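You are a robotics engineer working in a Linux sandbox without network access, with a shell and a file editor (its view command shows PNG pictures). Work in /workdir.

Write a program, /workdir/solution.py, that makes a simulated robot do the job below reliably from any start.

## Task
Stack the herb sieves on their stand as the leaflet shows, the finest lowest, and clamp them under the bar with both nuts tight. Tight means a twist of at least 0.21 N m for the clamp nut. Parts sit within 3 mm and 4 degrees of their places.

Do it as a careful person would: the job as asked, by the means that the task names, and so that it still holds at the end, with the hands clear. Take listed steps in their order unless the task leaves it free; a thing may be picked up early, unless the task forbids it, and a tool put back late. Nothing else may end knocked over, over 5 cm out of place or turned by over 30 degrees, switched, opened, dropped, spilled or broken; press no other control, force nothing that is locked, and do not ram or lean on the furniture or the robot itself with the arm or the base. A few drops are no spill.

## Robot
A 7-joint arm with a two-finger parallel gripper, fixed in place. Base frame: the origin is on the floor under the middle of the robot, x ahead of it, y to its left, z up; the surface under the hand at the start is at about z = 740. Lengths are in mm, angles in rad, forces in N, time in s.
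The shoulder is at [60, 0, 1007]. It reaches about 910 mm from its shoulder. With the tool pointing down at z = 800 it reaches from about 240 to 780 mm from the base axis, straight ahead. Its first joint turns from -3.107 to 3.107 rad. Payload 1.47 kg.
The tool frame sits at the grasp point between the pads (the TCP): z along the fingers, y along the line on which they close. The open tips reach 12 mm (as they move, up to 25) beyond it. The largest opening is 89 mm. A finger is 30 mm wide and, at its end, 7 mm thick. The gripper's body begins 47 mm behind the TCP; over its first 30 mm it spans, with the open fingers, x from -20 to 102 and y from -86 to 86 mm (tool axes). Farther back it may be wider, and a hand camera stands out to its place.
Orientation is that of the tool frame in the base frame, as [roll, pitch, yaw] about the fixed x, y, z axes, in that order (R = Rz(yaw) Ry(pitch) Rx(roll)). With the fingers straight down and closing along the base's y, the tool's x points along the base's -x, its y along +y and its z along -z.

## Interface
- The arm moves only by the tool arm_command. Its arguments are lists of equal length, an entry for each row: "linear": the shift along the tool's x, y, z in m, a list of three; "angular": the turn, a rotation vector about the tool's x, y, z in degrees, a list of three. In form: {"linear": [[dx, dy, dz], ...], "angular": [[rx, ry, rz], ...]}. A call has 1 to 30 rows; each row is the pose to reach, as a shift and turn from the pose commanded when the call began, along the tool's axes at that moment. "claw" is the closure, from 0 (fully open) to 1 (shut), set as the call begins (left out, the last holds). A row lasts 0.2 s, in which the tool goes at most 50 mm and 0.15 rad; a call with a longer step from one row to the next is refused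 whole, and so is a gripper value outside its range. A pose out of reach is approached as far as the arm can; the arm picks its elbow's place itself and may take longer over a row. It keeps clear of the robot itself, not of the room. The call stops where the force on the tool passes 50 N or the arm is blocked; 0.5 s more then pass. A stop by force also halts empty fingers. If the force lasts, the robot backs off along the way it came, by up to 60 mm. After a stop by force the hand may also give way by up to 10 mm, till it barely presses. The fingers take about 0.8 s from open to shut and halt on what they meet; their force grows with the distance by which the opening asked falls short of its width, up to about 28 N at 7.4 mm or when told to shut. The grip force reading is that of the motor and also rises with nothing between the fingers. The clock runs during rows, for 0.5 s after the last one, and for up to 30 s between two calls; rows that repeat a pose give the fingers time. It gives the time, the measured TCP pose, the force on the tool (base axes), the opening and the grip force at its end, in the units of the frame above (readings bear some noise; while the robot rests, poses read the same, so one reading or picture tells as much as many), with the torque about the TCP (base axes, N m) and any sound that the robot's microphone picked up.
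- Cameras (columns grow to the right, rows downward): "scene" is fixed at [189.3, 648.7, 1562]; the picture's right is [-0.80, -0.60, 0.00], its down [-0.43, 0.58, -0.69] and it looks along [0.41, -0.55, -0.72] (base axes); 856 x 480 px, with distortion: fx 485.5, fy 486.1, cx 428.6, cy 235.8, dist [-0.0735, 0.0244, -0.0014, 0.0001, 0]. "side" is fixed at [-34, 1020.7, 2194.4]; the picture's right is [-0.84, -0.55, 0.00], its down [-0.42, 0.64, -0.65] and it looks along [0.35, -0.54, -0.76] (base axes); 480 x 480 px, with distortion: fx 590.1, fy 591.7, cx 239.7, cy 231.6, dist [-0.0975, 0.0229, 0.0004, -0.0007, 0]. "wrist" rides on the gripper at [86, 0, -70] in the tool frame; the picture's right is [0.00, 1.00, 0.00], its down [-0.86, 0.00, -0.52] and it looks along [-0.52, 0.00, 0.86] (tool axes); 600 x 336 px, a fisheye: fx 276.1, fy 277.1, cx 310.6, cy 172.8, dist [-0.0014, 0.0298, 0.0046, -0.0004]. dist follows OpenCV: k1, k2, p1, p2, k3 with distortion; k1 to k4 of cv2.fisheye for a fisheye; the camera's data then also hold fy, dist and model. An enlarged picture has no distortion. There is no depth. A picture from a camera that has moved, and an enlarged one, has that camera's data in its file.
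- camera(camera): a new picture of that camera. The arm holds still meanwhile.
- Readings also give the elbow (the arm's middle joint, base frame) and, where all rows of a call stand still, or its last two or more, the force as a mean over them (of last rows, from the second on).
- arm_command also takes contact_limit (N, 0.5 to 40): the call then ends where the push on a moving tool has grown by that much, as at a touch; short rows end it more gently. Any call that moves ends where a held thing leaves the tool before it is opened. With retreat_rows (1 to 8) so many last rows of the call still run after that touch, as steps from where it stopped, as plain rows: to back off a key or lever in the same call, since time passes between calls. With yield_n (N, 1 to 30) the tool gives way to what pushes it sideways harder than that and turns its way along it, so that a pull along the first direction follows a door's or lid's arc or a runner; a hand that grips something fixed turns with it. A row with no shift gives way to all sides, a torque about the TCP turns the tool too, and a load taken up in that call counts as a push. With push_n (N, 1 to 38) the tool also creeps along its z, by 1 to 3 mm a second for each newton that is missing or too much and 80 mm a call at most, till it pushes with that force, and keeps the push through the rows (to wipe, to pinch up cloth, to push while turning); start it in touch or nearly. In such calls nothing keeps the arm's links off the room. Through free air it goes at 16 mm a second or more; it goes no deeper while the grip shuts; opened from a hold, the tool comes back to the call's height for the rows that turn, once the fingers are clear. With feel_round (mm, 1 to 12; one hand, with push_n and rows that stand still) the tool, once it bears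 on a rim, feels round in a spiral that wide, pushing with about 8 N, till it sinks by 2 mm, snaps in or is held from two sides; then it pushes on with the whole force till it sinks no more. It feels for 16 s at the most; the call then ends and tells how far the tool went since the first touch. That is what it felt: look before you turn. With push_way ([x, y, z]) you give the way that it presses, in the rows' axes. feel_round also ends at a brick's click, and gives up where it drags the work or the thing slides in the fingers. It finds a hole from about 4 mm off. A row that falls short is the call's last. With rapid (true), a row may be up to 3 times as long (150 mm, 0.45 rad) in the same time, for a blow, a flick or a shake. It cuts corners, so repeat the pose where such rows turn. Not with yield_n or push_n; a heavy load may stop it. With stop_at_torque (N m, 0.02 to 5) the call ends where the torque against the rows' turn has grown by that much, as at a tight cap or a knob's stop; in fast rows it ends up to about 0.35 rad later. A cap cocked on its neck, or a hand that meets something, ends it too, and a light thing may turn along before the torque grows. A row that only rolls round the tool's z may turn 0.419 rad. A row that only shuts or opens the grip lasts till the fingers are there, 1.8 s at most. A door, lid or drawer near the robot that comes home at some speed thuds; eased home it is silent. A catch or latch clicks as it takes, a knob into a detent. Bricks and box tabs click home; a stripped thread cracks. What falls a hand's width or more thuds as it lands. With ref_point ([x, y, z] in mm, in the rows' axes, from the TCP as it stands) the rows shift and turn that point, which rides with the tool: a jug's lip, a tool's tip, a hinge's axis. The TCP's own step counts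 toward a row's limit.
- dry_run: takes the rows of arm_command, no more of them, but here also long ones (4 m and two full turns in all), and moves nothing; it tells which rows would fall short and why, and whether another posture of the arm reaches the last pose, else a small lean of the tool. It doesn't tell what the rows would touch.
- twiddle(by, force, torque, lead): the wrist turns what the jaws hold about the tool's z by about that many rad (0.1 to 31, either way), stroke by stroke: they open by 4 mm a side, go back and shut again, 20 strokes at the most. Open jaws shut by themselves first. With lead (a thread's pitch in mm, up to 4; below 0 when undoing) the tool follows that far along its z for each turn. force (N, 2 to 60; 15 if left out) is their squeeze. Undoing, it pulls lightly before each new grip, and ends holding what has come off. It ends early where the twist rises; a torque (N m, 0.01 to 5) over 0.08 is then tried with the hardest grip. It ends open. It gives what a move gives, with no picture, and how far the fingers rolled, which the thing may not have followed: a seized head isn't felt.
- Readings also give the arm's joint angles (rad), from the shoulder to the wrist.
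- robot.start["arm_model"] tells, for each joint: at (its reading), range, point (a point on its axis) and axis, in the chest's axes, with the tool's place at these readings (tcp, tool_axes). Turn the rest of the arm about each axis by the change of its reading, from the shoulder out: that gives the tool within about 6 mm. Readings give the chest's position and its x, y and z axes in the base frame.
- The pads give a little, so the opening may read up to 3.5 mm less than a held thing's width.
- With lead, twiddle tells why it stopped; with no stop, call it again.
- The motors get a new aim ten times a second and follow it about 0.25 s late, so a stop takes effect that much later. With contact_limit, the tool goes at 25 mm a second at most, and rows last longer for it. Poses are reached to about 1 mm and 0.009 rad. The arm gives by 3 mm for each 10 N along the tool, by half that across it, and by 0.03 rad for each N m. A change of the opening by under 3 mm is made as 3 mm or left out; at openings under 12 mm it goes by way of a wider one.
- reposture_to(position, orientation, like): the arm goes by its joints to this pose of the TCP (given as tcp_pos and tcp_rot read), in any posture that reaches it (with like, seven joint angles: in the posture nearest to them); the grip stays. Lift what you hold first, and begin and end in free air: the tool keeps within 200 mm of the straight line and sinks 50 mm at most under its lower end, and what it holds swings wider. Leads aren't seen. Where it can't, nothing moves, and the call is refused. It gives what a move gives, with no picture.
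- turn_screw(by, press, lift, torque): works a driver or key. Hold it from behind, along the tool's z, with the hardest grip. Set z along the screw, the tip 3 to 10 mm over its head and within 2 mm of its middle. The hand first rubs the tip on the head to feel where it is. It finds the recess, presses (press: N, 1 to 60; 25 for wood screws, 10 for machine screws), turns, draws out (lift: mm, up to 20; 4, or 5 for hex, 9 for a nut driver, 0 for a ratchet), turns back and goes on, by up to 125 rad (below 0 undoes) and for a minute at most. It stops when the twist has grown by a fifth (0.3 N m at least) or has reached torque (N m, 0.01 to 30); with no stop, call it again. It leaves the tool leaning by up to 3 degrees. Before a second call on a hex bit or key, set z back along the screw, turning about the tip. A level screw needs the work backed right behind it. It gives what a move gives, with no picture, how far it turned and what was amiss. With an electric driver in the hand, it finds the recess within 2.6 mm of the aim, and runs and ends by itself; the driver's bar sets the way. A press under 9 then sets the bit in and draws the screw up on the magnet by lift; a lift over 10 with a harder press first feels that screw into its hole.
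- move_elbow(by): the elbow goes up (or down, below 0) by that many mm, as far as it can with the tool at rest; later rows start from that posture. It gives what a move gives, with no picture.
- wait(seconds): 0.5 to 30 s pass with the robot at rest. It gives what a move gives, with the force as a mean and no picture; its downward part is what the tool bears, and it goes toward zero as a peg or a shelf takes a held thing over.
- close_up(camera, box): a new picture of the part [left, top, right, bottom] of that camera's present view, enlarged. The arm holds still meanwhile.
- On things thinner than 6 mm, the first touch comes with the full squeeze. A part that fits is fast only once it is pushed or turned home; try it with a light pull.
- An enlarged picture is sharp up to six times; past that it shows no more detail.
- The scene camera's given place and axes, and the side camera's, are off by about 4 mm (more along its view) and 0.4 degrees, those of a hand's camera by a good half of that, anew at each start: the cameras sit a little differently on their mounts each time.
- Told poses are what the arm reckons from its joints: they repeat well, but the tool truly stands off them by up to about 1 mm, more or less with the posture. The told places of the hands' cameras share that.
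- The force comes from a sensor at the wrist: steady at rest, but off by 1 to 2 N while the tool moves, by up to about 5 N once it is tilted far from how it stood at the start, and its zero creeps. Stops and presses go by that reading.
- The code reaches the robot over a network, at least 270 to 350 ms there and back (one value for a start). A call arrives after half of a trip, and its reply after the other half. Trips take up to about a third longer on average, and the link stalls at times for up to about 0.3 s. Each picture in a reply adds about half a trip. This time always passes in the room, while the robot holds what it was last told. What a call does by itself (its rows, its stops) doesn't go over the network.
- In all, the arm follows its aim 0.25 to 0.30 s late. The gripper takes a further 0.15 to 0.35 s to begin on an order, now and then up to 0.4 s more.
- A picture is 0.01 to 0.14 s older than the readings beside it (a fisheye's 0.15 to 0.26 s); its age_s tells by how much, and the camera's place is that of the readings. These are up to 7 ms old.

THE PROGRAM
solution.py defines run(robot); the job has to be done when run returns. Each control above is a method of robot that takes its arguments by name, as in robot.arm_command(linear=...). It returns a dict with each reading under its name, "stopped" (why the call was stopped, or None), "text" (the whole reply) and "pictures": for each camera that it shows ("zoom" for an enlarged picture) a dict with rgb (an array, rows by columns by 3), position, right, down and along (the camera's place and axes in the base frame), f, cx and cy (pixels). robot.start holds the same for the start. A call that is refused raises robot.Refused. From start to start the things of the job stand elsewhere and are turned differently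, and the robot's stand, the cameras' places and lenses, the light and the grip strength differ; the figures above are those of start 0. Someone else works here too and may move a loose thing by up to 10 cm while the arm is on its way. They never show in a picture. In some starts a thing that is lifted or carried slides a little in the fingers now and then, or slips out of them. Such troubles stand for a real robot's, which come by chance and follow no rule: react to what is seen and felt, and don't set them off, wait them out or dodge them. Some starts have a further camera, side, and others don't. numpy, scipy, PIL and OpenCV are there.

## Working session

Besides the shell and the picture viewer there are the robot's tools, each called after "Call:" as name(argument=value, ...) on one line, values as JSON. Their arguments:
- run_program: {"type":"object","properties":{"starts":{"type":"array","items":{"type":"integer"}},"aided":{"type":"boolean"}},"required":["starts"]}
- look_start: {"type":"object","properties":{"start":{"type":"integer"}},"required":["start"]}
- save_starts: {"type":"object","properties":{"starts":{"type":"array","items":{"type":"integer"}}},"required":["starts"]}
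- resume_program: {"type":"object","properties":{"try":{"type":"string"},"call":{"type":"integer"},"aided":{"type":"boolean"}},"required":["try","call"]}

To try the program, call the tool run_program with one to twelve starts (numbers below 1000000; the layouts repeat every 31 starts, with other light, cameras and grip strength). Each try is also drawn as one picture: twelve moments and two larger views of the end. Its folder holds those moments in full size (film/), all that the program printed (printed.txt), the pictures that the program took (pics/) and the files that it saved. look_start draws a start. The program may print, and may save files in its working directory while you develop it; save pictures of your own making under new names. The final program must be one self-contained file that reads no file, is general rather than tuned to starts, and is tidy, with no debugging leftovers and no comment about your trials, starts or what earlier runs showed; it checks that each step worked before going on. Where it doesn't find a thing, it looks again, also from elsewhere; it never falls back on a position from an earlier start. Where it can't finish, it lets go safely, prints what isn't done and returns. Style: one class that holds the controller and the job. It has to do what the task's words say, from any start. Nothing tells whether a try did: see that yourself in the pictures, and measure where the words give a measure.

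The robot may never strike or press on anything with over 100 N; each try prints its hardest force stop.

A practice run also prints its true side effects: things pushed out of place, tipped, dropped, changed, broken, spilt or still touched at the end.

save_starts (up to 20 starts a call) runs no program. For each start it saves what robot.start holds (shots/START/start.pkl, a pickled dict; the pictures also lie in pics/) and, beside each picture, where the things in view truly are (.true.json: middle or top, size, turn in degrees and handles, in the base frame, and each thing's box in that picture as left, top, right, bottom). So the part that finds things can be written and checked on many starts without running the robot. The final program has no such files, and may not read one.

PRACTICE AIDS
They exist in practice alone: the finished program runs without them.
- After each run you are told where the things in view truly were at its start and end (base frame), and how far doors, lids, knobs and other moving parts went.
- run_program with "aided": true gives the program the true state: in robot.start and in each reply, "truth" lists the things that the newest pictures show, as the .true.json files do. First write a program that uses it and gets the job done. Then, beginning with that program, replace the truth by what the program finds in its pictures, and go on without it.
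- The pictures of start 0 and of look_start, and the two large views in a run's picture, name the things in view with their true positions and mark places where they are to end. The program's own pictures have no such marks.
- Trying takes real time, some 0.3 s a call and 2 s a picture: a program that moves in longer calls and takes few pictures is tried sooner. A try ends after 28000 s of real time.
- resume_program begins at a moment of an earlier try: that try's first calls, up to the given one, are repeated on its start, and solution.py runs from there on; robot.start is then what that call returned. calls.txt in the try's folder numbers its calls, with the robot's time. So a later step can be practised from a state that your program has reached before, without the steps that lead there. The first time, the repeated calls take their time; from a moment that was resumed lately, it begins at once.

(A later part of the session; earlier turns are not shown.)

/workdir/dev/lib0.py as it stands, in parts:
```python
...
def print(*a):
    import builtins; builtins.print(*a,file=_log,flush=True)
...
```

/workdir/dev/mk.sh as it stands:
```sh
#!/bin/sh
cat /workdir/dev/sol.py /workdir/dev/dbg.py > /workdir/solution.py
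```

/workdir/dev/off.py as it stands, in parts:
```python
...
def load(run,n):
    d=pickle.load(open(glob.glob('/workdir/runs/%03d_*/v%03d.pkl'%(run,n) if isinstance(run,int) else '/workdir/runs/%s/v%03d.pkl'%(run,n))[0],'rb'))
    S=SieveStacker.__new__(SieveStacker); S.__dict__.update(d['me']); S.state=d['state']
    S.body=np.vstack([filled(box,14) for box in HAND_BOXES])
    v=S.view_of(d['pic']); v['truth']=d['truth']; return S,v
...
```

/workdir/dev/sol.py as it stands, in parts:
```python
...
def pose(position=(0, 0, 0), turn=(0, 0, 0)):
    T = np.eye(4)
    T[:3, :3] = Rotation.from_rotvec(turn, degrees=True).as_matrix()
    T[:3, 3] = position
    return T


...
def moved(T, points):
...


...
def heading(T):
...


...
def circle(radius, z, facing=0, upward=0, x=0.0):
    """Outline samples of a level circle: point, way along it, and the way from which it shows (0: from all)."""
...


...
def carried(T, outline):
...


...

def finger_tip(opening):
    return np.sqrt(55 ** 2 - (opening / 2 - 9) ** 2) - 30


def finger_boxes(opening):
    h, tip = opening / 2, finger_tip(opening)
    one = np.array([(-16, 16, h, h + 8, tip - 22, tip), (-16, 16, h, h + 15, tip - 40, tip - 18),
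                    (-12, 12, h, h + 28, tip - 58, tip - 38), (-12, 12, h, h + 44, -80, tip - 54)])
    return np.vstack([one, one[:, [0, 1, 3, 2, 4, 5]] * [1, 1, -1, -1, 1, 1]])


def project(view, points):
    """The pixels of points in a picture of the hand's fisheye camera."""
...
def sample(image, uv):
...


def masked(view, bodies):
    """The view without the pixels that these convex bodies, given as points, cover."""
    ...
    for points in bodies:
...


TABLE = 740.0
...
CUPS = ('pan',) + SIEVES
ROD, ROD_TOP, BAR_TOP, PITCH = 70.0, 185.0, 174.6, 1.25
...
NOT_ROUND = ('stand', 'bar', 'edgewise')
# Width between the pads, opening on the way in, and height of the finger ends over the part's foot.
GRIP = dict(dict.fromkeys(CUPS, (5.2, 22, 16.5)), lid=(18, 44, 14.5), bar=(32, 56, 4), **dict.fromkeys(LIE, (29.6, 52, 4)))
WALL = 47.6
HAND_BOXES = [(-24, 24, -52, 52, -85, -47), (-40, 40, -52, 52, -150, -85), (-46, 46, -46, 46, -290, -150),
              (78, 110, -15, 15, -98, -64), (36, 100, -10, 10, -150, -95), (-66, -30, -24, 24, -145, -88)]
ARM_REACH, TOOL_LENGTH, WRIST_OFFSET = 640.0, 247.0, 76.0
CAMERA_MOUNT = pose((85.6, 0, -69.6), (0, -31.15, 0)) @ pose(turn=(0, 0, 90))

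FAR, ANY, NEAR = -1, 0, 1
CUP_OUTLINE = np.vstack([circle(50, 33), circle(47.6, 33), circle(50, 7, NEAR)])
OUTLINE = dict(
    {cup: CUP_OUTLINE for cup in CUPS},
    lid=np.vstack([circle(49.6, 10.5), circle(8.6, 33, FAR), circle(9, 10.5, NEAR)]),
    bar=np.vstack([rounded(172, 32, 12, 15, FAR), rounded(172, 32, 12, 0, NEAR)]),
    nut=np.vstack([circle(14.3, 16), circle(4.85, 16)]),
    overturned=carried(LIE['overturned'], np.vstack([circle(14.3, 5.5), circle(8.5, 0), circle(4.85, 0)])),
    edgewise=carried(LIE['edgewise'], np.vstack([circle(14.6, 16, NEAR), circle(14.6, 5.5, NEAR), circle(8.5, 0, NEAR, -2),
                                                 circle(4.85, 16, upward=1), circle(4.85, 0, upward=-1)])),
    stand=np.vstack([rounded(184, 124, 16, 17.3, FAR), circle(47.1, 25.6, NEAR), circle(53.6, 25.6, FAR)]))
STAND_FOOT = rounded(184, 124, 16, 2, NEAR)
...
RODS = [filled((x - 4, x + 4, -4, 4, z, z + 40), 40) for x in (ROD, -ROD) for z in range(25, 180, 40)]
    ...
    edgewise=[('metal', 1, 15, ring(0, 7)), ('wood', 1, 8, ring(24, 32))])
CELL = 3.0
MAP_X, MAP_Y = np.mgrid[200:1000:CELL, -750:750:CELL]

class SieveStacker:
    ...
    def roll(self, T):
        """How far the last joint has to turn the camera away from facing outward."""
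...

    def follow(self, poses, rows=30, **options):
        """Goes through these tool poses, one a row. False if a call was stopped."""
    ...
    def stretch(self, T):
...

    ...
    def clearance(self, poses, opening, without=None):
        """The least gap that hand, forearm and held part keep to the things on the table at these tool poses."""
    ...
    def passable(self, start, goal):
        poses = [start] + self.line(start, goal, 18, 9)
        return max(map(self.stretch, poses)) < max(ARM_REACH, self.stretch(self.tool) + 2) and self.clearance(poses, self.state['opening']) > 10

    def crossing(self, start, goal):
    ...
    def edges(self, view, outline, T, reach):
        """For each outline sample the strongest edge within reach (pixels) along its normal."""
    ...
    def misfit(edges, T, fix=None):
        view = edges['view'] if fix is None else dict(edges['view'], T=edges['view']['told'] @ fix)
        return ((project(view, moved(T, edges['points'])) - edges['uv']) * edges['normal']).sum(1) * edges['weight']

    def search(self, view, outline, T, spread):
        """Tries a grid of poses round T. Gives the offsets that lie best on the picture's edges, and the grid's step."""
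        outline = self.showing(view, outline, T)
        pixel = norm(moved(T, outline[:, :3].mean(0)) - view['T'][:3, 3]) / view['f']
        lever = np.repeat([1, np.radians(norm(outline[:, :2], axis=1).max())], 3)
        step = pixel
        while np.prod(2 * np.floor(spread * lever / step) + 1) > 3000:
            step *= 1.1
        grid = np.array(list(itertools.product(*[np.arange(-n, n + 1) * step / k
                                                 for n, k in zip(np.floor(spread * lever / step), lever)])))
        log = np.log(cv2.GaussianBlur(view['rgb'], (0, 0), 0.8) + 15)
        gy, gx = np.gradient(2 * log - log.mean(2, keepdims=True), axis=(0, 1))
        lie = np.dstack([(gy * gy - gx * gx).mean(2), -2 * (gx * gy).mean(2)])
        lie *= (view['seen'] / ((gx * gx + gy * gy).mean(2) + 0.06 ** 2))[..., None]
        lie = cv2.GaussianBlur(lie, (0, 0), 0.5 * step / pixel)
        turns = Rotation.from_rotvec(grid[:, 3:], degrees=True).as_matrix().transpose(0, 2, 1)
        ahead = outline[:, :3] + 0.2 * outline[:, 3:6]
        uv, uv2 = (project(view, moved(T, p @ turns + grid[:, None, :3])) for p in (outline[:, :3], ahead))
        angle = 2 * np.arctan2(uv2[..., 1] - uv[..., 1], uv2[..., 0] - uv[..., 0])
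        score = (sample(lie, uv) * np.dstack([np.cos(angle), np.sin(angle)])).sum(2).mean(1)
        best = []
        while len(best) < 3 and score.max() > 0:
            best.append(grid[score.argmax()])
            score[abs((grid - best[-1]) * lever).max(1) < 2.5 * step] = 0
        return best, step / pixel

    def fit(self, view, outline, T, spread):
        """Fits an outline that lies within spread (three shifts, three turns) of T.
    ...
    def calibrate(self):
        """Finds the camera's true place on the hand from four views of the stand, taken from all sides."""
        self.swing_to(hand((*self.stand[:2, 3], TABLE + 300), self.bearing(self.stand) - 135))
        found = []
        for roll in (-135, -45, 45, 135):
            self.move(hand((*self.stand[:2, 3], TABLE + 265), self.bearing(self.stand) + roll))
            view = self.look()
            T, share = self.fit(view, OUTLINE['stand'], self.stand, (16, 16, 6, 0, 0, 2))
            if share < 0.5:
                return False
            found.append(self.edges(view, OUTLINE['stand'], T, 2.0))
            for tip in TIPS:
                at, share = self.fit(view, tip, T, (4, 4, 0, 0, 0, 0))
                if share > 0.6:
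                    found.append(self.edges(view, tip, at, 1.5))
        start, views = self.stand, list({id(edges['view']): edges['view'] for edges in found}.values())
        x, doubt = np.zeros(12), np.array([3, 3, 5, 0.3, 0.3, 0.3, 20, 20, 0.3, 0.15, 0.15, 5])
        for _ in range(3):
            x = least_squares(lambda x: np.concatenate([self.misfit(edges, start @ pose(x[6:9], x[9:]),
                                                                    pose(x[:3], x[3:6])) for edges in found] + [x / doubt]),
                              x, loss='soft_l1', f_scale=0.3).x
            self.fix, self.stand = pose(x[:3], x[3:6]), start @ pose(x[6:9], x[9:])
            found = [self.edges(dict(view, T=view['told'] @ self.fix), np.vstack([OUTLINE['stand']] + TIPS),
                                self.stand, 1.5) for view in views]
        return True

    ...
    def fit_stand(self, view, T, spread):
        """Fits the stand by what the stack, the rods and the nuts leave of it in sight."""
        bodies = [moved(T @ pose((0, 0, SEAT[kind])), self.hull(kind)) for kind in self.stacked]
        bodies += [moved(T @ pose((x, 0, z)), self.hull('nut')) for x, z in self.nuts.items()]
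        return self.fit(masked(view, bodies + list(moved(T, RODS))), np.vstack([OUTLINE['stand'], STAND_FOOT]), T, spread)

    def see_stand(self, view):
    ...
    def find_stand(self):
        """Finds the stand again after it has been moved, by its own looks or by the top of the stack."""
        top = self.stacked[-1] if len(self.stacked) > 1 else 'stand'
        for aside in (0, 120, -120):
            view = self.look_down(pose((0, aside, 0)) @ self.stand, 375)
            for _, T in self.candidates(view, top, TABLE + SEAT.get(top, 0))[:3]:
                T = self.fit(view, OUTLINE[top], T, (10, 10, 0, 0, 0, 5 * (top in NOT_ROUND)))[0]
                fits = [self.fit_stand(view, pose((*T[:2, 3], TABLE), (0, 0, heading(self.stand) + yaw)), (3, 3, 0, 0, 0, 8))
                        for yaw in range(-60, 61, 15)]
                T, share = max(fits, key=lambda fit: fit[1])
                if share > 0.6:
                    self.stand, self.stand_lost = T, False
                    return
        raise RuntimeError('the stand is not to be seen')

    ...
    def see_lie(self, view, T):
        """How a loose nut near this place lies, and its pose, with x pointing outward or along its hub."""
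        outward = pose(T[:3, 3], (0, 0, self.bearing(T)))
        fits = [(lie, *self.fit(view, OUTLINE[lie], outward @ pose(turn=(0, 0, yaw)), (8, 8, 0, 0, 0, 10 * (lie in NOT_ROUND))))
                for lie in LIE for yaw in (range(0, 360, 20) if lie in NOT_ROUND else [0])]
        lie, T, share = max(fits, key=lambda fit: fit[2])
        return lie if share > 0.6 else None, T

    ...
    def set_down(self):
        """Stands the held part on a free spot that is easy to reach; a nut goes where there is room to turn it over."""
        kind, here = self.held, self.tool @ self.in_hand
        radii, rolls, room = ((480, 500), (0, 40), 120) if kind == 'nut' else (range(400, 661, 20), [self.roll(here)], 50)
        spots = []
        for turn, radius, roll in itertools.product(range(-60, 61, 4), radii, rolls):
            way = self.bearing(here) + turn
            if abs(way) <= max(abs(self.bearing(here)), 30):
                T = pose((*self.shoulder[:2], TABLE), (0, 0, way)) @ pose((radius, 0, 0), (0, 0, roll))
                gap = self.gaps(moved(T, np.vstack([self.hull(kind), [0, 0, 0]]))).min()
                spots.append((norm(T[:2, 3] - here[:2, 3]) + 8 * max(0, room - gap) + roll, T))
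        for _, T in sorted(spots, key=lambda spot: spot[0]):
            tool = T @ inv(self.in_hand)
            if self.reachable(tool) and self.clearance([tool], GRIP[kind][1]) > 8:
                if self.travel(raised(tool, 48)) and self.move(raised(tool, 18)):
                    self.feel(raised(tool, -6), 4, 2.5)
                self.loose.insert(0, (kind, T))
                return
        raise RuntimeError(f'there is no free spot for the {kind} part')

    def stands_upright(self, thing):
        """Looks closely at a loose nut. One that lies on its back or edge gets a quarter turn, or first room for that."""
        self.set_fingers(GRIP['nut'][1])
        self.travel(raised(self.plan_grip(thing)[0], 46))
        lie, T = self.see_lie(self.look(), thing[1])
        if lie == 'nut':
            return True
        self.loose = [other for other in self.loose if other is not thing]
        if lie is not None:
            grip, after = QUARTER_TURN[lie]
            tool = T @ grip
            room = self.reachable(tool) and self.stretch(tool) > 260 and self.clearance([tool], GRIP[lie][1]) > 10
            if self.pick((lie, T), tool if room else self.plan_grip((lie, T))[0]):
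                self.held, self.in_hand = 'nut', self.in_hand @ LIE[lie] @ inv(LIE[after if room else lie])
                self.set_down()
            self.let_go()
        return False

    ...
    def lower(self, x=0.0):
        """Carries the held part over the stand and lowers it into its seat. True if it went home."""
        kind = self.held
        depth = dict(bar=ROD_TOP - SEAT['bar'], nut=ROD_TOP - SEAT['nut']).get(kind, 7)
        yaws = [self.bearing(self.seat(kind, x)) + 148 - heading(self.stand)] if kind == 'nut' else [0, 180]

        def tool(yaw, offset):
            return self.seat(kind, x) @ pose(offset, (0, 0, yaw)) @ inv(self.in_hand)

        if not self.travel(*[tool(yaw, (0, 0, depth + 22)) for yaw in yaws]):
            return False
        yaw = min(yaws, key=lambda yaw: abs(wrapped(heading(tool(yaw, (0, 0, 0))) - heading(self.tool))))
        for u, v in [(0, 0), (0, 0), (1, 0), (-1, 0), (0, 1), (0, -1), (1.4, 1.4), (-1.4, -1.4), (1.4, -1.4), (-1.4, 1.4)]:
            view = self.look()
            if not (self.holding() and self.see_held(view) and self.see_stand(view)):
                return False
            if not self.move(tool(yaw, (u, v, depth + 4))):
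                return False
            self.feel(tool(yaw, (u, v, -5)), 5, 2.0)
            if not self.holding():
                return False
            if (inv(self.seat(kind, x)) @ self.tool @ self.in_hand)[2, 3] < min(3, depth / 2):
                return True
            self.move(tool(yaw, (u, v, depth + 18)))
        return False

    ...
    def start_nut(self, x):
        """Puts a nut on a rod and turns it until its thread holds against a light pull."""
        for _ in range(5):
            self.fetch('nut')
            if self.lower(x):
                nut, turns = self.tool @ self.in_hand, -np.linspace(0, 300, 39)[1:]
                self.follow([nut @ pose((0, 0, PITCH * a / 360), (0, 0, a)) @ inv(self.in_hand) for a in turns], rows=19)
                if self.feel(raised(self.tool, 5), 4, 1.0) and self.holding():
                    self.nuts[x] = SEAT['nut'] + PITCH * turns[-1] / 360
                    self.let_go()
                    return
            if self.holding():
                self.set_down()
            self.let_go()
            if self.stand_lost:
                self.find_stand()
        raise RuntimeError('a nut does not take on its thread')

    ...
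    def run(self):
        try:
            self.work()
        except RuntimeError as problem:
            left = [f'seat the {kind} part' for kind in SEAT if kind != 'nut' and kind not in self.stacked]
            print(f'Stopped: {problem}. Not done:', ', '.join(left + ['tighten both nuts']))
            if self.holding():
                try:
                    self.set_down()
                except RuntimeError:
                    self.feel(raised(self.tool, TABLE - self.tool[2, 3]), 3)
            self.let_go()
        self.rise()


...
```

```bash
cd /workdir && cat dev/off.py && ls runs/025_start31 | head -5; ls runs/025_start31/pics | head; python3 - <<'E'
import json
d=json.load(open('shots/3/pics/000_scene.true.json'))
print(json.dumps(d)[:1500])
E
```

```text
import sys,pickle,glob,time,os; sys.path.insert(0,'/workdir/dev')
from sol import *
from PIL import Image
np.set_printoptions(precision=2, suppress=True, linewidth=190)
def load(run,n):
    d=pickle.load(open(glob.glob('/workdir/runs/%03d_*/v%03d.pkl'%(run,n) if isinstance(run,int) else '/workdir/runs/%s/v%03d.pkl'%(run,n))[0],'rb'))
    S=SieveStacker.__new__(SieveStacker); S.__dict__.update(d['me']); S.state=d['state']
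    S.body=np.vstack([filled(box,14) for box in HAND_BOXES])
    v=S.view_of(d['pic']); v['truth']=d['truth']; return S,v
def unwrap(v,T,z=33,r0=42,r1=56,k=10,n=800):
    a,r=np.meshgrid(np.linspace(0,2*np.pi,n),np.arange(r0,r1,1/k))
    im=sample(v['rgb'],project(v,moved(T,np.dstack([r*np.cos(a),r*np.sin(a),0*r+z])))).astype(np.uint8)
    return im
def overlay(S,v,outline,T,k=2):
    im=cv2.resize(v['rgb'].astype(np.uint8),None,fx=k,fy=k,interpolation=cv2.INTER_CUBIC)
    e=S.edges(v,outline,T,1.5)
    for u,w,s in zip(project(v,moved(T,e['points'])),e['weight'],e['seen']):
        if s: cv2.circle(im,tuple(np.round(k*u+(k-1)/2).astype(int)),1,(255,0,255) if w>0.3 else (0,255,255),-1)
    return im
calls.txt
film
film.png
log.txt
o001.jpg
000_scene.json
000_scene.png
000_side.json
000_side.png
000_wrist.json
000_wrist.png
002_wrist.json
002_wrist.png
005_wrist.json
005_wrist.png
{"time_s": 0.0, "things": [{"name": "sieve stand", "centre": [501.0, -9.0, 832.0], "size": [184.0, 124.0, 185.0], "yaw": -128.0, "tilt": 0, "foot_top_z": [740.0, 925.0], "box": [422, 174, 498, 252]}, {"name": "catch pan", "centre": [387.0, -363.0, 756.0], "size": [100.0, 100.0, 33.0], "yaw": 124.0, "tilt": 0, "foot_top_z": [740.0, 773.0], "box": [530, 138, 566, 169]}, {"name": "blue sieve", "centre": [484.0, 207.0, 756.0], "size": [100.0, 100.0, 33.0], "yaw": -93.0, "tilt": 0, "foot_top_z": [740.0, 773.0], "box": [404, 266, 445, 308]}, {"name": "green sieve", "centre": [540.0, -257.0, 756.0], "size": [100.0, 100.0, 33.0], "yaw": -81.0, "tilt": 0, "foot_top_z": [740.0, 773.0], "box": [470, 141, 505, 172]}, {"name": "yellow sieve", "centre": [690.0, -221.0, 756.0], "size": [100.0, 100.0, 33.0], "yaw": -104.0, "tilt": 0, "foot_top_z": [740.0, 773.0], "box": [422, 130, 455, 161]}, {"name": "red sieve",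 "centre": [729.0, -375.0, 756.0], "size": [100.0, 100.0, 33.0], "yaw": -54.0, "tilt": 0, "foot_top_z": [740.0, 773.0], "box": [436, 97, 467, 125]}, {"name": "sieve lid", "centre": [639.0, 436.0, 756.0], "size": [100.0, 100.0, 33.0], "yaw": -74.0, "tilt": 0, "foot_top_z": [740.0, 773.0], "box": [298, 315, 340, 356]}, {"name": "clamp bar", "centre": [696.0, 9.0, 747.0], "size": [172.0, 32.0, 15.0], "yaw": -85.0, "tilt": 0, "foot_top_z": [740.0, 755.0], "box": [378, 175, 414, 224]}, {"name": "clamp nut", "centre": [627.0, 249.0, 748.0], "size": [30.0, 30.0, 16.0], "yaw": 3.0, "tilt": 
```

```bash
cd /workdir && cat > dev/leaf.py <<'E'
from off import *
ims=[]
for r in sorted(glob.glob('/workdir/runs/025_*'))+sorted(glob.glob('/workdir/runs/021_*'))[:2]:
    name=os.path.basename(r)
    S,_=load(name,9)
    L=S.leaflet
    best=None
    for n in (1,2,3):
        _,v=load(name,n)
        d=abs(v['T'][1,3]-L[1,3])
        if best is None or d<best[0]: best=d,v
    v=best[1]
    u,z=np.meshgrid(np.arange(230,-230,-1.2),np.arange(260,0,-1.2))
    P=moved(L,np.dstack([u,-0.5*z,z]))
    ims.append(sample(v['rgb'],project(v,P)).astype(np.uint8))
rows=[np.hstack(ims[i:i+3]) for i in range(0,12,3)]
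Image.fromarray(np.vstack(rows)).save('/tmp/leaf.png')
E
cd dev && python3 leaf.py
```

```text
(no output)
```

View /tmp/leaf.png

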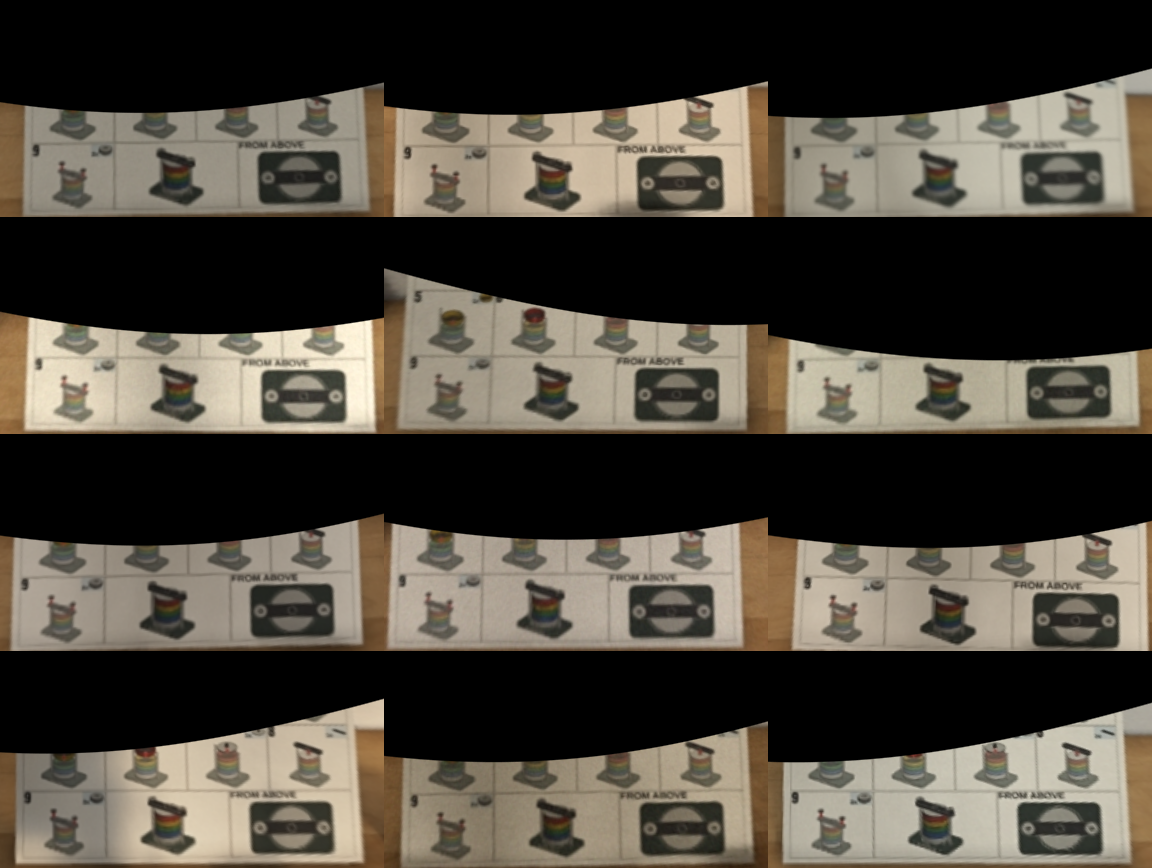

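```bash
cd /workdir && cp dev/sol.py dev/sol_v4.py && python3 - <<'E'
p='dev/sol.py'; s=open(p).read()
def rep(a,b):
    global s
    assert s.count(a)==1,(s.count(a),a)
    s=s.replace(a,b)
rep('''GRIP = dict(dict.fromkeys(CUPS, (5.2, 22, 16.5)), lid=(18, 44, 14.5), bar=(32, 56, 4), **dict.fromkeys(LIE, (29.6, 52, 4)))
WALL = 47.6
HAND_BOXES''','''GRIP = dict(dict.fromkeys(CUPS, (5.2, 22, 16.5)), lid=(18, 44, 14.5), bar=(32, 56, 4),
            **dict.fromkeys(LIE, (29.6, 52, 4)))
# Radius of the middle of a cup's wall, by which it is held.
WALL = 47.6
# The gripper's body, the wrist and the camera as boxes in the tool's frame.
HAND_BOXES''')
rep('''    edgewise=carried(LIE['edgewise'], np.vstack([circle(14.6, 16, NEAR), circle(14.6, 5.5, NEAR), circle(8.5, 0, NEAR, -2),
                                                 circle(4.85, 16, upward=1), circle(4.85, 0, upward=-1)])),''',
'''    edgewise=carried(LIE['edgewise'], np.vstack([
        circle(14.6, 16, NEAR), circle(14.6, 5.5, NEAR), circle(8.5, 0, NEAR, -2),
        circle(4.85, 16, upward=1), circle(4.85, 0, upward=-1)])),''')
rep('''FAR, ANY, NEAR = -1, 0, 1
''','''# The edges that each thing shows; some show only on its far or its near side.
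FAR, ANY, NEAR = -1, 0, 1
''')
rep('''CELL = 3.0
''','''# The grid on the table over which the patterns are matched.
CELL = 3.0
''')
rep('''def finger_tip(opening):
''','''def finger_tip(opening):
    """How far the fingers reach beyond the grasp point at this opening."""
''')
rep('''def finger_boxes(opening):
''','''def finger_boxes(opening):
    """Both fingers as boxes in the tool's frame."""
''')
rep('''        return max(map(self.stretch, poses)) < max(ARM_REACH, self.stretch(self.tool) + 2) and self.clearance(poses, self.state['opening']) > 10
''','''        within_reach = max(map(self.stretch, poses)) < max(ARM_REACH, self.stretch(self.tool) + 2)
        return within_reach and self.clearance(poses, self.state['opening']) > 10
''')
rep('''        return ((project(view, moved(T, edges['points']))''','''        return ((project(view, moved(T, edges['points']))''')
rep('''        """Tries a grid of poses round T. Gives the offsets that lie best on the picture's edges, and the grid's step."""''',
'''        """Tries a grid of poses round T. Gives the offsets that lie best on the picture's edges, and its step."""''')
rep('''        for _ in range(3):
            x = least_squares(lambda x: np.concatenate([self.misfit(edges, start @ pose(x[6:9], x[9:]),
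                                                                    pose(x[:3], x[3:6])) for edges in found] + [x / doubt]),
                              x, loss='soft_l1', f_scale=0.3).x
''','''
        def residuals(x):
            fix, stand = pose(x[:3], x[3:6]), start @ pose(x[6:9], x[9:])
            return np.concatenate([self.misfit(edges, stand, fix) for edges in found] + [x / doubt])

        for _ in range(3):
            x = least_squares(residuals, x, loss='soft_l1', f_scale=0.3).x
''')
rep('''        return self.fit(masked(view, bodies + list(moved(T, RODS))), np.vstack([OUTLINE['stand'], STAND_FOOT]), T, spread)
''','''        view = masked(view, bodies + list(moved(T, RODS)))
        return self.fit(view, np.vstack([OUTLINE['stand'], STAND_FOOT]), T, spread)
''')
rep('''                fits = [self.fit_stand(view, pose((*T[:2, 3], TABLE), (0, 0, heading(self.stand) + yaw)), (3, 3, 0, 0, 0, 8))
                        for yaw in range(-60, 61, 15)]
''','''                guesses = [pose((*T[:2, 3], TABLE), (0, 0, heading(self.stand) + yaw)) for yaw in range(-60, 61, 15)]
                fits = [self.fit_stand(view, guess, (3, 3, 0, 0, 0, 8)) for guess in guesses]
''')
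rep('''        fits = [(lie, *self.fit(view, OUTLINE[lie], outward @ pose(turn=(0, 0, yaw)), (8, 8, 0, 0, 0, 10 * (lie in NOT_ROUND))))
                for lie in LIE for yaw in (range(0, 360, 20) if lie in NOT_ROUND else [0])]
''','''        fits = []
        for lie in LIE:
            yaws, spread = (range(0, 360, 20), 10) if lie in NOT_ROUND else ([0], 0)
            fits += [(lie, *self.fit(view, OUTLINE[lie], outward @ pose(turn=(0, 0, yaw)), (8, 8, 0, 0, 0, spread)))
                     for yaw in yaws]
''')
rep('''        """Stands the held part on a free spot that is easy to reach; a nut goes where there is room to turn it over."""
        kind, here = self.held, self.tool @ self.in_hand
        radii, rolls, room = ((480, 500), (0, 40), 120) if kind == 'nut' else (range(400, 661, 20), [self.roll(here)], 50)
''','''        """Stands the held part on a free spot that is easy to reach; a nut goes where there is room to turn it."""
        kind, here = self.held, self.tool @ self.in_hand
        if kind == 'nut':
            radii, rolls, room = (480, 500), (0, 40), 120
        else:
            radii, rolls, room = range(400, 661, 20), [self.roll(here)], 50
''')
rep('''        """Looks closely at a loose nut. One that lies on its back or edge gets a quarter turn, or first room for that."""''',
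'''        """Looks closely at a loose nut. One on its back or edge gets a quarter turn, or first room for that."""''')
rep('''        for u, v in [(0, 0), (0, 0), (1, 0), (-1, 0), (0, 1), (0, -1), (1.4, 1.4), (-1.4, -1.4), (1.4, -1.4), (-1.4, 1.4)]:
''','''        for u, v in OFFSETS:
''')
rep('''# Radius of the middle of a cup's wall''','''# The sideways offsets at which a part is lowered in turn, until it goes home.
OFFSETS = [(0, 0), (0, 0), (1, 0), (-1, 0), (0, 1), (0, -1), (1.4, 1.4), (-1.4, -1.4), (1.4, -1.4), (-1.4, 1.4)]
# Radius of the middle of a cup's wall''')
rep('''                nut, turns = self.tool @ self.in_hand, -np.linspace(0, 300, 39)[1:]
                self.follow([nut @ pose((0, 0, PITCH * a / 360), (0, 0, a)) @ inv(self.in_hand) for a in turns], rows=19)
''','''                nut, turns = self.tool @ self.in_hand, -np.linspace(0, 300, 39)[1:]
                helix = [nut @ pose((0, 0, PITCH * turn / 360), (0, 0, turn)) for turn in turns]
                self.follow([T @ inv(self.in_hand) for T in helix], rows=19)
''')
rep('''        except RuntimeError as problem:
            left''','''        except (RuntimeError, ValueError) as problem:
            left''')
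open(p,'w').write(s)
E
awk 'length>120{print FILENAME":"FNR": "length": "$0}' dev/sol.py; python3 - <<'E'
import ast,re
s=open('/workdir/dev/sol.py').read(); t=ast.parse(s)
names=[n.name for n in ast.walk(t) if isinstance(n,ast.FunctionDef)]+[x.id for n in t.body if isinstance(n,ast.Assign) for tg in n.targets for x in ast.walk(tg) if isinstance(x,ast.Name)]
print([n for n in names if len(re.findall(r'\b'+n+r'\b',s))<2])
E
cp dev/sol.py solution.py; python3 -c "import solution"
```

```text
['__init__']
```

Call:
run_program(starts=[20,21,22,23,24,25,26,27,28,29,30], aided=false)

```text
start 20: the program ran to its end; ended at 868 s after 320 calls; force stops 0; side effects: none; picture: runs/026_start20/film.png
truly, at the start (base frame, mm): sieve stand middle [400.0, 65.0, 832.0], turned 72.0 degrees; catch pan middle [421.0, -556.0, 756.0], turned -61.0 degrees; blue sieve middle [624.0, 64.0, 756.0], turned -52.0 degrees; green sieve middle [508.0, -360.0, 756.0], turned 79.0 degrees; yellow sieve middle [699.0, -339.0, 756.0], turned -101.0 degrees; red sieve middle [631.0, -611.0, 756.0], turned -107.0 degrees; sieve lid middle [510.0, -120.0, 756.0], turned 105.0 degrees; clamp bar middle [679.0, -163.0, 747.0], turned -85.0 degrees; clamp nut middle [540.0, 316.0, 748.0], turned 107.0 degrees; clamp nut middle [666.0, 302.0, 748.0], turned 79.0 degrees
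truly, at the end (base frame, mm): sieve stand middle [400.0, 65.0, 832.0], turned 72.0 degrees; catch pan middle [401.0, 65.0, 775.0], turned -114.0 degrees; blue sieve middle [401.0, 66.0, 801.0], turned -167.0 degrees; green sieve middle [400.0, 66.0, 827.0], turned -176.0 degrees; yellow sieve middle [400.0, 65.0, 853.0], turned 16.0 degrees; red sieve middle [401.0, 65.0, 879.0], turned 11.0 degrees; sieve lid middle [400.0, 65.0, 906.0], turned -168.0 degrees; clamp bar middle [401.0, 65.0, 907.0], turned 72.0 degrees; clamp nut middle [422.0, 131.0, 923.0], turned 176.0 degrees; clamp nut middle [378.0, -1.0, 923.0], turned 171.0 degrees

start 21: the program ran to its end; ended at 848 s after 341 calls; force stops 0; side effects: none; picture: runs/026_start21/film.png
truly, at the start (base frame, mm): sieve stand middle [591.0, -21.0, 832.0], turned -28.0 degrees; catch pan middle [537.0, -416.0, 756.0], turned 50.0 degrees; blue sieve middle [474.0, 252.0, 756.0], turned -98.0 degrees; green sieve middle [515.0, -208.0, 756.0], turned 74.0 degrees; yellow sieve middle [727.0, -273.0, 756.0], turned 9.0 degrees; red sieve middle [715.0, -471.0, 756.0], turned -154.0 degrees; sieve lid middle [717.0, 294.0, 756.0], turned 85.0 degrees; clamp bar middle [533.0, 137.0, 747.0], turned -169.0 degrees; clamp nut middle [487.0, 348.0, 748.0], turned 152.0 degrees; clamp nut middle [776.0, 457.0, 748.0], turned -156.0 degrees
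truly, at the end (base frame, mm): sieve stand middle [591.0, -20.0, 832.0], turned -28.0 degrees; catch pan middle [592.0, -20.0, 775.0], turned 64.0 degrees; blue sieve middle [592.0, -20.0, 801.0], turned -157.0 degrees; green sieve middle [591.0, -21.0, 827.0], turned 71.0 degrees; yellow sieve middle [591.0, -20.0, 853.0], turned 18.0 degrees; red sieve middle [591.0, -20.0, 879.0], turned -142.0 degrees; sieve lid middle [591.0, -20.0, 906.0], turned 30.0 degrees; clamp bar middle [591.0, -20.0, 907.0], turned 152.0 degrees; clamp nut middle [529.0, 13.0, 923.0], turned -152.0 degrees; clamp nut middle [653.0, -54.0, 923.0], turned -96.0 degrees; leaflet middle [919.0, -81.0, 873.0], turned -92.0 degrees

start 22: the program ran to its end; ended at 791 s after 303 calls; force stops 0; side effects: none; picture: runs/026_start22/film.png
truly, at the start (base frame, mm): sieve stand middle [445.0, 87.0, 832.0], turned 80.0 degrees; catch pan middle [428.0, -409.0, 756.0], turned -102.0 degrees; blue sieve middle [523.0, 442.0, 756.0], turned -8.0 degrees; green sieve middle [526.0, -196.0, 756.0], turned 61.0 degrees; yellow sieve middle [716.0, -227.0, 756.0], turned -87.0 degrees; red sieve middle [749.0, -436.0, 756.0], turned -68.0 degrees; sieve lid middle [704.0, 233.0, 756.0], turned -95.0 degrees; clamp bar middle [696.0, 42.0, 747.0], turned 122.0 degrees; clamp nut middle [482.0, 298.0, 748.0], turned -74.0 degrees; clamp nut middle [592.0, 318.0, 748.0], turned -117.0 degrees
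truly, at the end (base frame, mm): sieve stand middle [445.0, 87.0, 832.0], turned 81.0 degrees; catch pan middle [446.0, 87.0, 775.0], turned -153.0 degrees; blue sieve middle [446.0, 88.0, 801.0], turned 29.0 degrees; green sieve middle [445.0, 88.0, 827.0], turned 164.0 degrees; yellow sieve middle [445.0, 88.0, 853.0], turned 14.0 degrees; red sieve middle [445.0, 88.0, 879.0], turned 48.0 degrees; sieve lid middle [446.0, 87.0, 906.0], turned -35.0 degrees; clamp bar middle [445.0, 87.0, 907.0], turned -100.0 degrees; clamp nut middle [434.0, 18.0, 923.0], turned 7.0 degrees; clamp nut middle [457.0, 156.0, 923.0], turned -20.0 degrees

start 23: the program ran to its end; ended at 965 s after 427 calls; force stops 0; side effects: none; picture: runs/026_start23/film.png
truly, at the start (base frame, mm): sieve stand middle [474.0, 10.0, 832.0], turned 110.0 degrees; catch pan middle [396.0, -383.0, 756.0], turned -21.0 degrees; blue sieve middle [497.0, 263.0, 756.0], turned -162.0 degrees; green sieve middle [546.0, -267.0, 756.0], turned -66.0 degrees; yellow sieve middle [686.0, -244.0, 756.0], turned -80.0 degrees; red sieve middle [686.0, -445.0, 756.0], turned 116.0 degrees; sieve lid middle [792.0, 290.0, 756.0], turned 56.0 degrees; clamp bar middle [684.0, -49.0, 747.0], turned -99.0 degrees; clamp nut middle [598.0, 291.0, 748.0], turned -172.0 degrees; clamp nut middle [652.0, 152.0, 748.0], turned 120.0 degrees
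truly, at the end (base frame, mm): sieve stand middle [474.0, 10.0, 832.0], turned 110.0 degrees; catch pan middle [474.0, 10.0, 775.0], turned 137.0 degrees; blue sieve middle [474.0, 10.0, 801.0], turned 99.0 degrees; green sieve middle [474.0, 10.0, 827.0], turned 72.0 degrees; yellow sieve middle [474.0, 10.0, 853.0], turned -126.0 degrees; red sieve middle [474.0, 10.0, 879.0], turned 86.0 degrees; sieve lid middle [474.0, 11.0, 906.0], turned -36.0 degrees; clamp bar middle [474.0, 10.0, 907.0], turned 110.0 degrees; clamp nut middle [450.0, 76.0, 923.0], turned -75.0 degrees; clamp nut middle [498.0, -56.0, 923.0], turned -153.0 degrees; leaflet middle [887.0, -35.0, 873.0], turned -91.0 degrees

start 24: the program ran to its end; ended at 747 s after 289 calls; force stops 0; side effects: none; picture: runs/026_start24/film.png
truly, at the start (base frame, mm): sieve stand middle [563.0, -1.0, 832.0], turned 173.0 degrees; catch pan middle [435.0, -445.0, 756.0], turned 127.0 degrees; blue sieve middle [529.0, 221.0, 756.0], turned -106.0 degrees; green sieve middle [405.0, -172.0, 756.0], turned 55.0 degrees; yellow sieve middle [644.0, -185.0, 756.0], turned 87.0 degrees; red sieve middle [599.0, -382.0, 756.0], turned 27.0 degrees; sieve lid middle [692.0, 274.0, 756.0], turned -23.0 degrees; clamp bar middle [721.0, 79.0, 747.0], turned 94.0 degrees; clamp nut middle [412.0, 53.0, 748.0], turned -149.0 degrees; clamp nut middle [542.0, 125.0, 748.0], turned -74.0 degrees
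truly, at the end (base frame, mm): sieve stand middle [563.0, -1.0, 832.0], turned 173.0 degrees; catch pan middle [564.0, -1.0, 775.0], turned 169.0 degrees; blue sieve middle [564.0, -1.0, 801.0], turned -140.0 degrees; green sieve middle [564.0, 0.0, 827.0], turned 74.0 degrees; yellow sieve middle [564.0, 0.0, 853.0], turned 102.0 degrees; red sieve middle [563.0, 0.0, 879.0], turned 53.0 degrees; sieve lid middle [563.0, 0.0, 906.0], turned -54.0 degrees; clamp bar middle [563.0, 0.0, 907.0], turned -7.0 degrees; clamp nut middle [632.0, -10.0, 923.0], turned -56.0 degrees; clamp nut middle [494.0, 8.0, 923.0], turned -28.0 degrees; leaflet middle [884.0, 15.0, 873.0], turned -93.0 degrees

start 25: the program ran to its end; ended at 934 s after 394 calls; force stops 0; side effects: none; picture: runs/026_start25/film.png
truly, at the start (base frame, mm): sieve stand middle [495.0, -122.0, 832.0], turned -4.0 degrees; catch pan middle [403.0, -422.0, 756.0], turned -162.0 degrees; blue sieve middle [615.0, 67.0, 756.0], turned -102.0 degrees; green sieve middle [509.0, -273.0, 756.0], turned -13.0 degrees; yellow sieve middle [658.0, -320.0, 756.0], turned -84.0 degrees; red sieve middle [602.0, -477.0, 756.0], turned 23.0 degrees; sieve lid middle [758.0, 242.0, 756.0], turned -28.0 degrees; clamp bar middle [725.0, 10.0, 747.0], turned 83.0 degrees; clamp nut middle [486.0, -14.0, 748.0], turned -11.0 degrees; clamp nut middle [630.0, 251.0, 748.0], turned -166.0 degrees
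truly, at the end (base frame, mm): sieve stand middle [495.0, -122.0, 832.0], turned -4.0 degrees; catch pan middle [495.0, -122.0, 775.0], turned -115.0 degrees; blue sieve middle [495.0, -122.0, 801.0], turned -114.0 degrees; green sieve middle [495.0, -122.0, 827.0], turned 16.0 degrees; yellow sieve middle [495.0, -122.0, 853.0], turned -59.0 degrees; red sieve middle [494.0, -122.0, 879.0], turned 31.0 degrees; sieve lid middle [494.0, -123.0, 906.0], turned -51.0 degrees; clamp bar middle [494.0, -123.0, 907.0], turned -4.0 degrees; clamp nut middle [425.0, -118.0, 923.0], turned 149.0 degrees; clamp nut middle [564.0, -127.0, 923.0], turned 81.0 degrees; leaflet middle [879.0, -212.0, 873.0], turned -87.0 degrees

start 26: the program ran to its end; ended at 735 s after 293 calls; force stops 0; side effects: none; picture: runs/026_start26/film.png
truly, at the start (base frame, mm): sieve stand middle [525.0, -136.0, 832.0], turned -7.0 degrees; catch pan middle [382.0, -496.0, 756.0], turned 178.0 degrees; blue sieve middle [497.0, 47.0, 756.0], turned -98.0 degrees; green sieve middle [491.0, -302.0, 756.0], turned -19.0 degrees; yellow sieve middle [699.0, -270.0, 756.0], turned -78.0 degrees; red sieve middle [668.0, -424.0, 756.0], turned 42.0 degrees; sieve lid middle [379.0, 204.0, 756.0], turned 160.0 degrees; clamp bar middle [732.0, -100.0, 747.0], turned -80.0 degrees; clamp nut middle [646.0, 360.0, 748.0], turned 60.0 degrees; clamp nut middle [692.0, 231.0, 748.0], turned 51.0 degrees
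truly, at the end (base frame, mm): sieve stand middle [525.0, -136.0, 832.0], turned -7.0 degrees; catch pan middle [525.0, -136.0, 775.0], turned -132.0 degrees; blue sieve middle [525.0, -135.0, 801.0], turned -110.0 degrees; green sieve middle [525.0, -135.0, 827.0], turned 11.0 degrees; yellow sieve middle [525.0, -135.0, 853.0], turned -31.0 degrees; red sieve middle [525.0, -135.0, 879.0], turned 24.0 degrees; sieve lid middle [525.0, -135.0, 906.0], turned 121.0 degrees; clamp bar middle [526.0, -136.0, 907.0], turned -7.0 degrees; clamp nut middle [455.0, -127.0, 923.0], turned 107.0 degrees; clamp nut middle [594.0, -144.0, 923.0], turned 131.0 degrees; leaflet middle [883.0, -148.0, 873.0], turned -92.0 degrees

start 27: the program ran to its end; ended at 821 s after 312 calls; force stops 0; side effects: none; picture: runs/026_start27/film.png
truly, at the start (base frame, mm): sieve stand middle [465.0, 10.0, 832.0], turned 9.0 degrees; catch pan middle [461.0, -441.0, 756.0], turned 142.0 degrees; blue sieve middle [438.0, 261.0, 756.0], turned 82.0 degrees; green sieve middle [439.0, -200.0, 756.0], turned 31.0 degrees; yellow sieve middle [657.0, -228.0, 756.0], turned -89.0 degrees; red sieve middle [706.0, -395.0, 756.0], turned 55.0 degrees; sieve lid middle [711.0, 339.0, 756.0], turned 44.0 degrees; clamp bar middle [626.0, -30.0, 747.0], turned 108.0 degrees; clamp nut middle [569.0, 413.0, 748.0], turned -73.0 degrees; clamp nut middle [579.0, 190.0, 748.0], turned 139.0 degrees
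truly, at the end (base frame, mm): sieve stand middle [465.0, 10.0, 832.0], turned 9.0 degrees; catch pan middle [466.0, 10.0, 775.0], turned -161.0 degrees; blue sieve middle [466.0, 11.0, 801.0], turned 56.0 degrees; green sieve middle [465.0, 11.0, 827.0], turned 65.0 degrees; yellow sieve middle [465.0, 11.0, 853.0], turned -59.0 degrees; red sieve middle [465.0, 11.0, 879.0], turned 20.0 degrees; sieve lid middle [466.0, 10.0, 906.0], turned 22.0 degrees; clamp bar middle [465.0, 10.0, 907.0], turned -171.0 degrees; clamp nut middle [534.0, 22.0, 923.0], turned -64.0 degrees; clamp nut middle [396.0, -1.0, 923.0], turned -92.0 degrees

start 28: the program ran to its end; ended at 846 s after 345 calls; force stops 0; side effects: none; picture: runs/026_start28/film.png
truly, at the start (base frame, mm): sieve stand middle [471.0, -65.0, 832.0], turned -117.0 degrees; catch pan middle [363.0, -417.0, 756.0], turned -55.0 degrees; blue sieve middle [742.0, 392.0, 756.0], turned 124.0 degrees; green sieve middle [539.0, -267.0, 756.0], turned 97.0 degrees; yellow sieve middle [675.0, -251.0, 756.0], turned -73.0 degrees; red sieve middle [839.0, -371.0, 756.0], turned -66.0 degrees; sieve lid middle [525.0, 297.0, 756.0], turned 2.0 degrees; clamp bar middle [677.0, -44.0, 747.0], turned 98.0 degrees; clamp nut middle [644.0, 118.0, 748.0], turned -176.0 degrees; clamp nut middle [480.0, 105.0, 748.0], turned -114.0 degrees
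truly, at the end (base frame, mm): sieve stand middle [471.0, -65.0, 832.0], turned -117.0 degrees; catch pan middle [471.0, -65.0, 775.0], turned -118.0 degrees; blue sieve middle [471.0, -65.0, 801.0], turned 161.0 degrees; green sieve middle [471.0, -64.0, 827.0], turned -170.0 degrees; yellow sieve middle [471.0, -65.0, 853.0], turned 12.0 degrees; red sieve middle [470.0, -65.0, 879.0], turned 27.0 degrees; sieve lid middle [470.0, -65.0, 906.0], turned 32.0 degrees; clamp bar middle [470.0, -65.0, 907.0], turned -117.0 degrees; clamp nut middle [503.0, -3.0, 923.0], turned -93.0 degrees; clamp nut middle [439.0, -127.0, 923.0], turned -67.0 degrees

start 29: the program ran to its end; ended at 756 s after 297 calls; force stops 0; side effects: none; picture: runs/026_start29/film.png
truly, at the start (base frame, mm): sieve stand middle [523.0, -11.0, 832.0], turned -1.0 degrees; catch pan middle [411.0, -416.0, 756.0], turned 23.0 degrees; blue sieve middle [451.0, 149.0, 756.0], turned -148.0 degrees; green sieve middle [534.0, -265.0, 756.0], turned -75.0 degrees; yellow sieve middle [680.0, -243.0, 756.0], turned -75.0 degrees; red sieve middle [769.0, -433.0, 756.0], turned -152.0 degrees; sieve lid middle [608.0, 418.0, 756.0], turned 88.0 degrees; clamp bar middle [687.0, 51.0, 747.0], turned -107.0 degrees; clamp nut middle [382.0, 253.0, 748.0], turned -114.0 degrees; clamp nut middle [579.0, 133.0, 748.0], turned 63.0 degrees
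truly, at the end (base frame, mm): sieve stand middle [523.0, -11.0, 832.0], turned -1.0 degrees; catch pan middle [523.0, -11.0, 775.0], turned 71.0 degrees; blue sieve middle [522.0, -11.0, 801.0], turned -171.0 degrees; green sieve middle [523.0, -11.0, 827.0], turned -48.0 degrees; yellow sieve middle [523.0, -11.0, 853.0], turned -55.0 degrees; red sieve middle [522.0, -11.0, 879.0], turned -121.0 degrees; sieve lid middle [522.0, -11.0, 906.0], turned 50.0 degrees; clamp bar middle [523.0, -12.0, 907.0], turned 179.0 degrees; clamp nut middle [453.0, -10.0, 923.0], turned -49.0 degrees; clamp nut middle [593.0, -13.0, 923.0], turned 138.0 degrees

start 30: the program ran to its end; ended at 791 s after 312 calls; force stops 0; side effects: none; picture: runs/026_start30/film.png
truly, at the start (base frame, mm): sieve stand middle [487.0, 18.0, 832.0], turned -133.0 degrees; catch pan middle [383.0, -322.0, 756.0], turned 137.0 degrees; blue sieve middle [488.0, 281.0, 756.0], turned -74.0 degrees; green sieve middle [532.0, -176.0, 756.0], turned -16.0 degrees; yellow sieve middle [667.0, -239.0, 756.0], turned -86.0 degrees; red sieve middle [707.0, -465.0, 756.0], turned 146.0 degrees; sieve lid middle [718.0, 323.0, 756.0], turned -6.0 degrees; clamp bar middle [703.0, -69.0, 747.0], turned -67.0 degrees; clamp nut middle [427.0, 173.0, 748.0], turned -102.0 degrees; clamp nut middle [509.0, 451.0, 748.0], turned 176.0 degrees
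truly, at the end (base frame, mm): sieve stand middle [487.0, 18.0, 832.0], turned -133.0 degrees; catch pan middle [487.0, 18.0, 775.0], turned 49.0 degrees; blue sieve middle [487.0, 18.0, 801.0], turned 120.0 degrees; green sieve middle [487.0, 18.0, 827.0], turned 52.0 degrees; yellow sieve middle [487.0, 18.0, 853.0], turned -19.0 degrees; red sieve middle [487.0, 18.0, 879.0], turned -126.0 degrees; sieve lid middle [488.0, 18.0, 906.0], turned 15.0 degrees; clamp bar middle [487.0, 18.0, 907.0], turned 47.0 degrees; clamp nut middle [439.0, -33.0, 923.0], turned -23.0 degrees; clamp nut middle [535.0, 69.0, 923.0], turned -117.0 degrees
```

```bash
cd /workdir; for d in runs/026_*; do echo $d $(wc -c < $d/printed.txt) $(head -c 300 $d/printed.txt); done; ls runs/026_start20; tail -25 runs/026_start20/calls.txt | cut -c1-260
```

```text
runs/026_start20 0
runs/026_start21 0
runs/026_start22 0
runs/026_start23 0
runs/026_start24 0
runs/026_start25 0
runs/026_start26 0
runs/026_start27 0
runs/026_start28 0
runs/026_start29 0
runs/026_start30 0
calls.txt
film
film.png
pics
printed.txt
solution.py
296 835.5 s arm_command
297 836.7 s arm_command
298 838.4 s arm_command
299 840.0 s arm_command
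300 841.1 s arm_command
301 843.0 s arm_command
302 843.3 s camera
303 845.9 s arm_command
304 847.8 s arm_command
305 849.0 s arm_command
306 850.1 s arm_command
307 851.2 s arm_command
308 852.4 s arm_command
309 853.5 s arm_command
310 854.6 s arm_command
311 855.8 s arm_command
312 857.0 s arm_command
313 858.7 s arm_command
314 860.2 s arm_command
315 861.5 s arm_command
316 863.3 s arm_command
317 863.7 s camera
318 865.7 s arm_command
319 866.1 s camera
320 867.7 s arm_command
```

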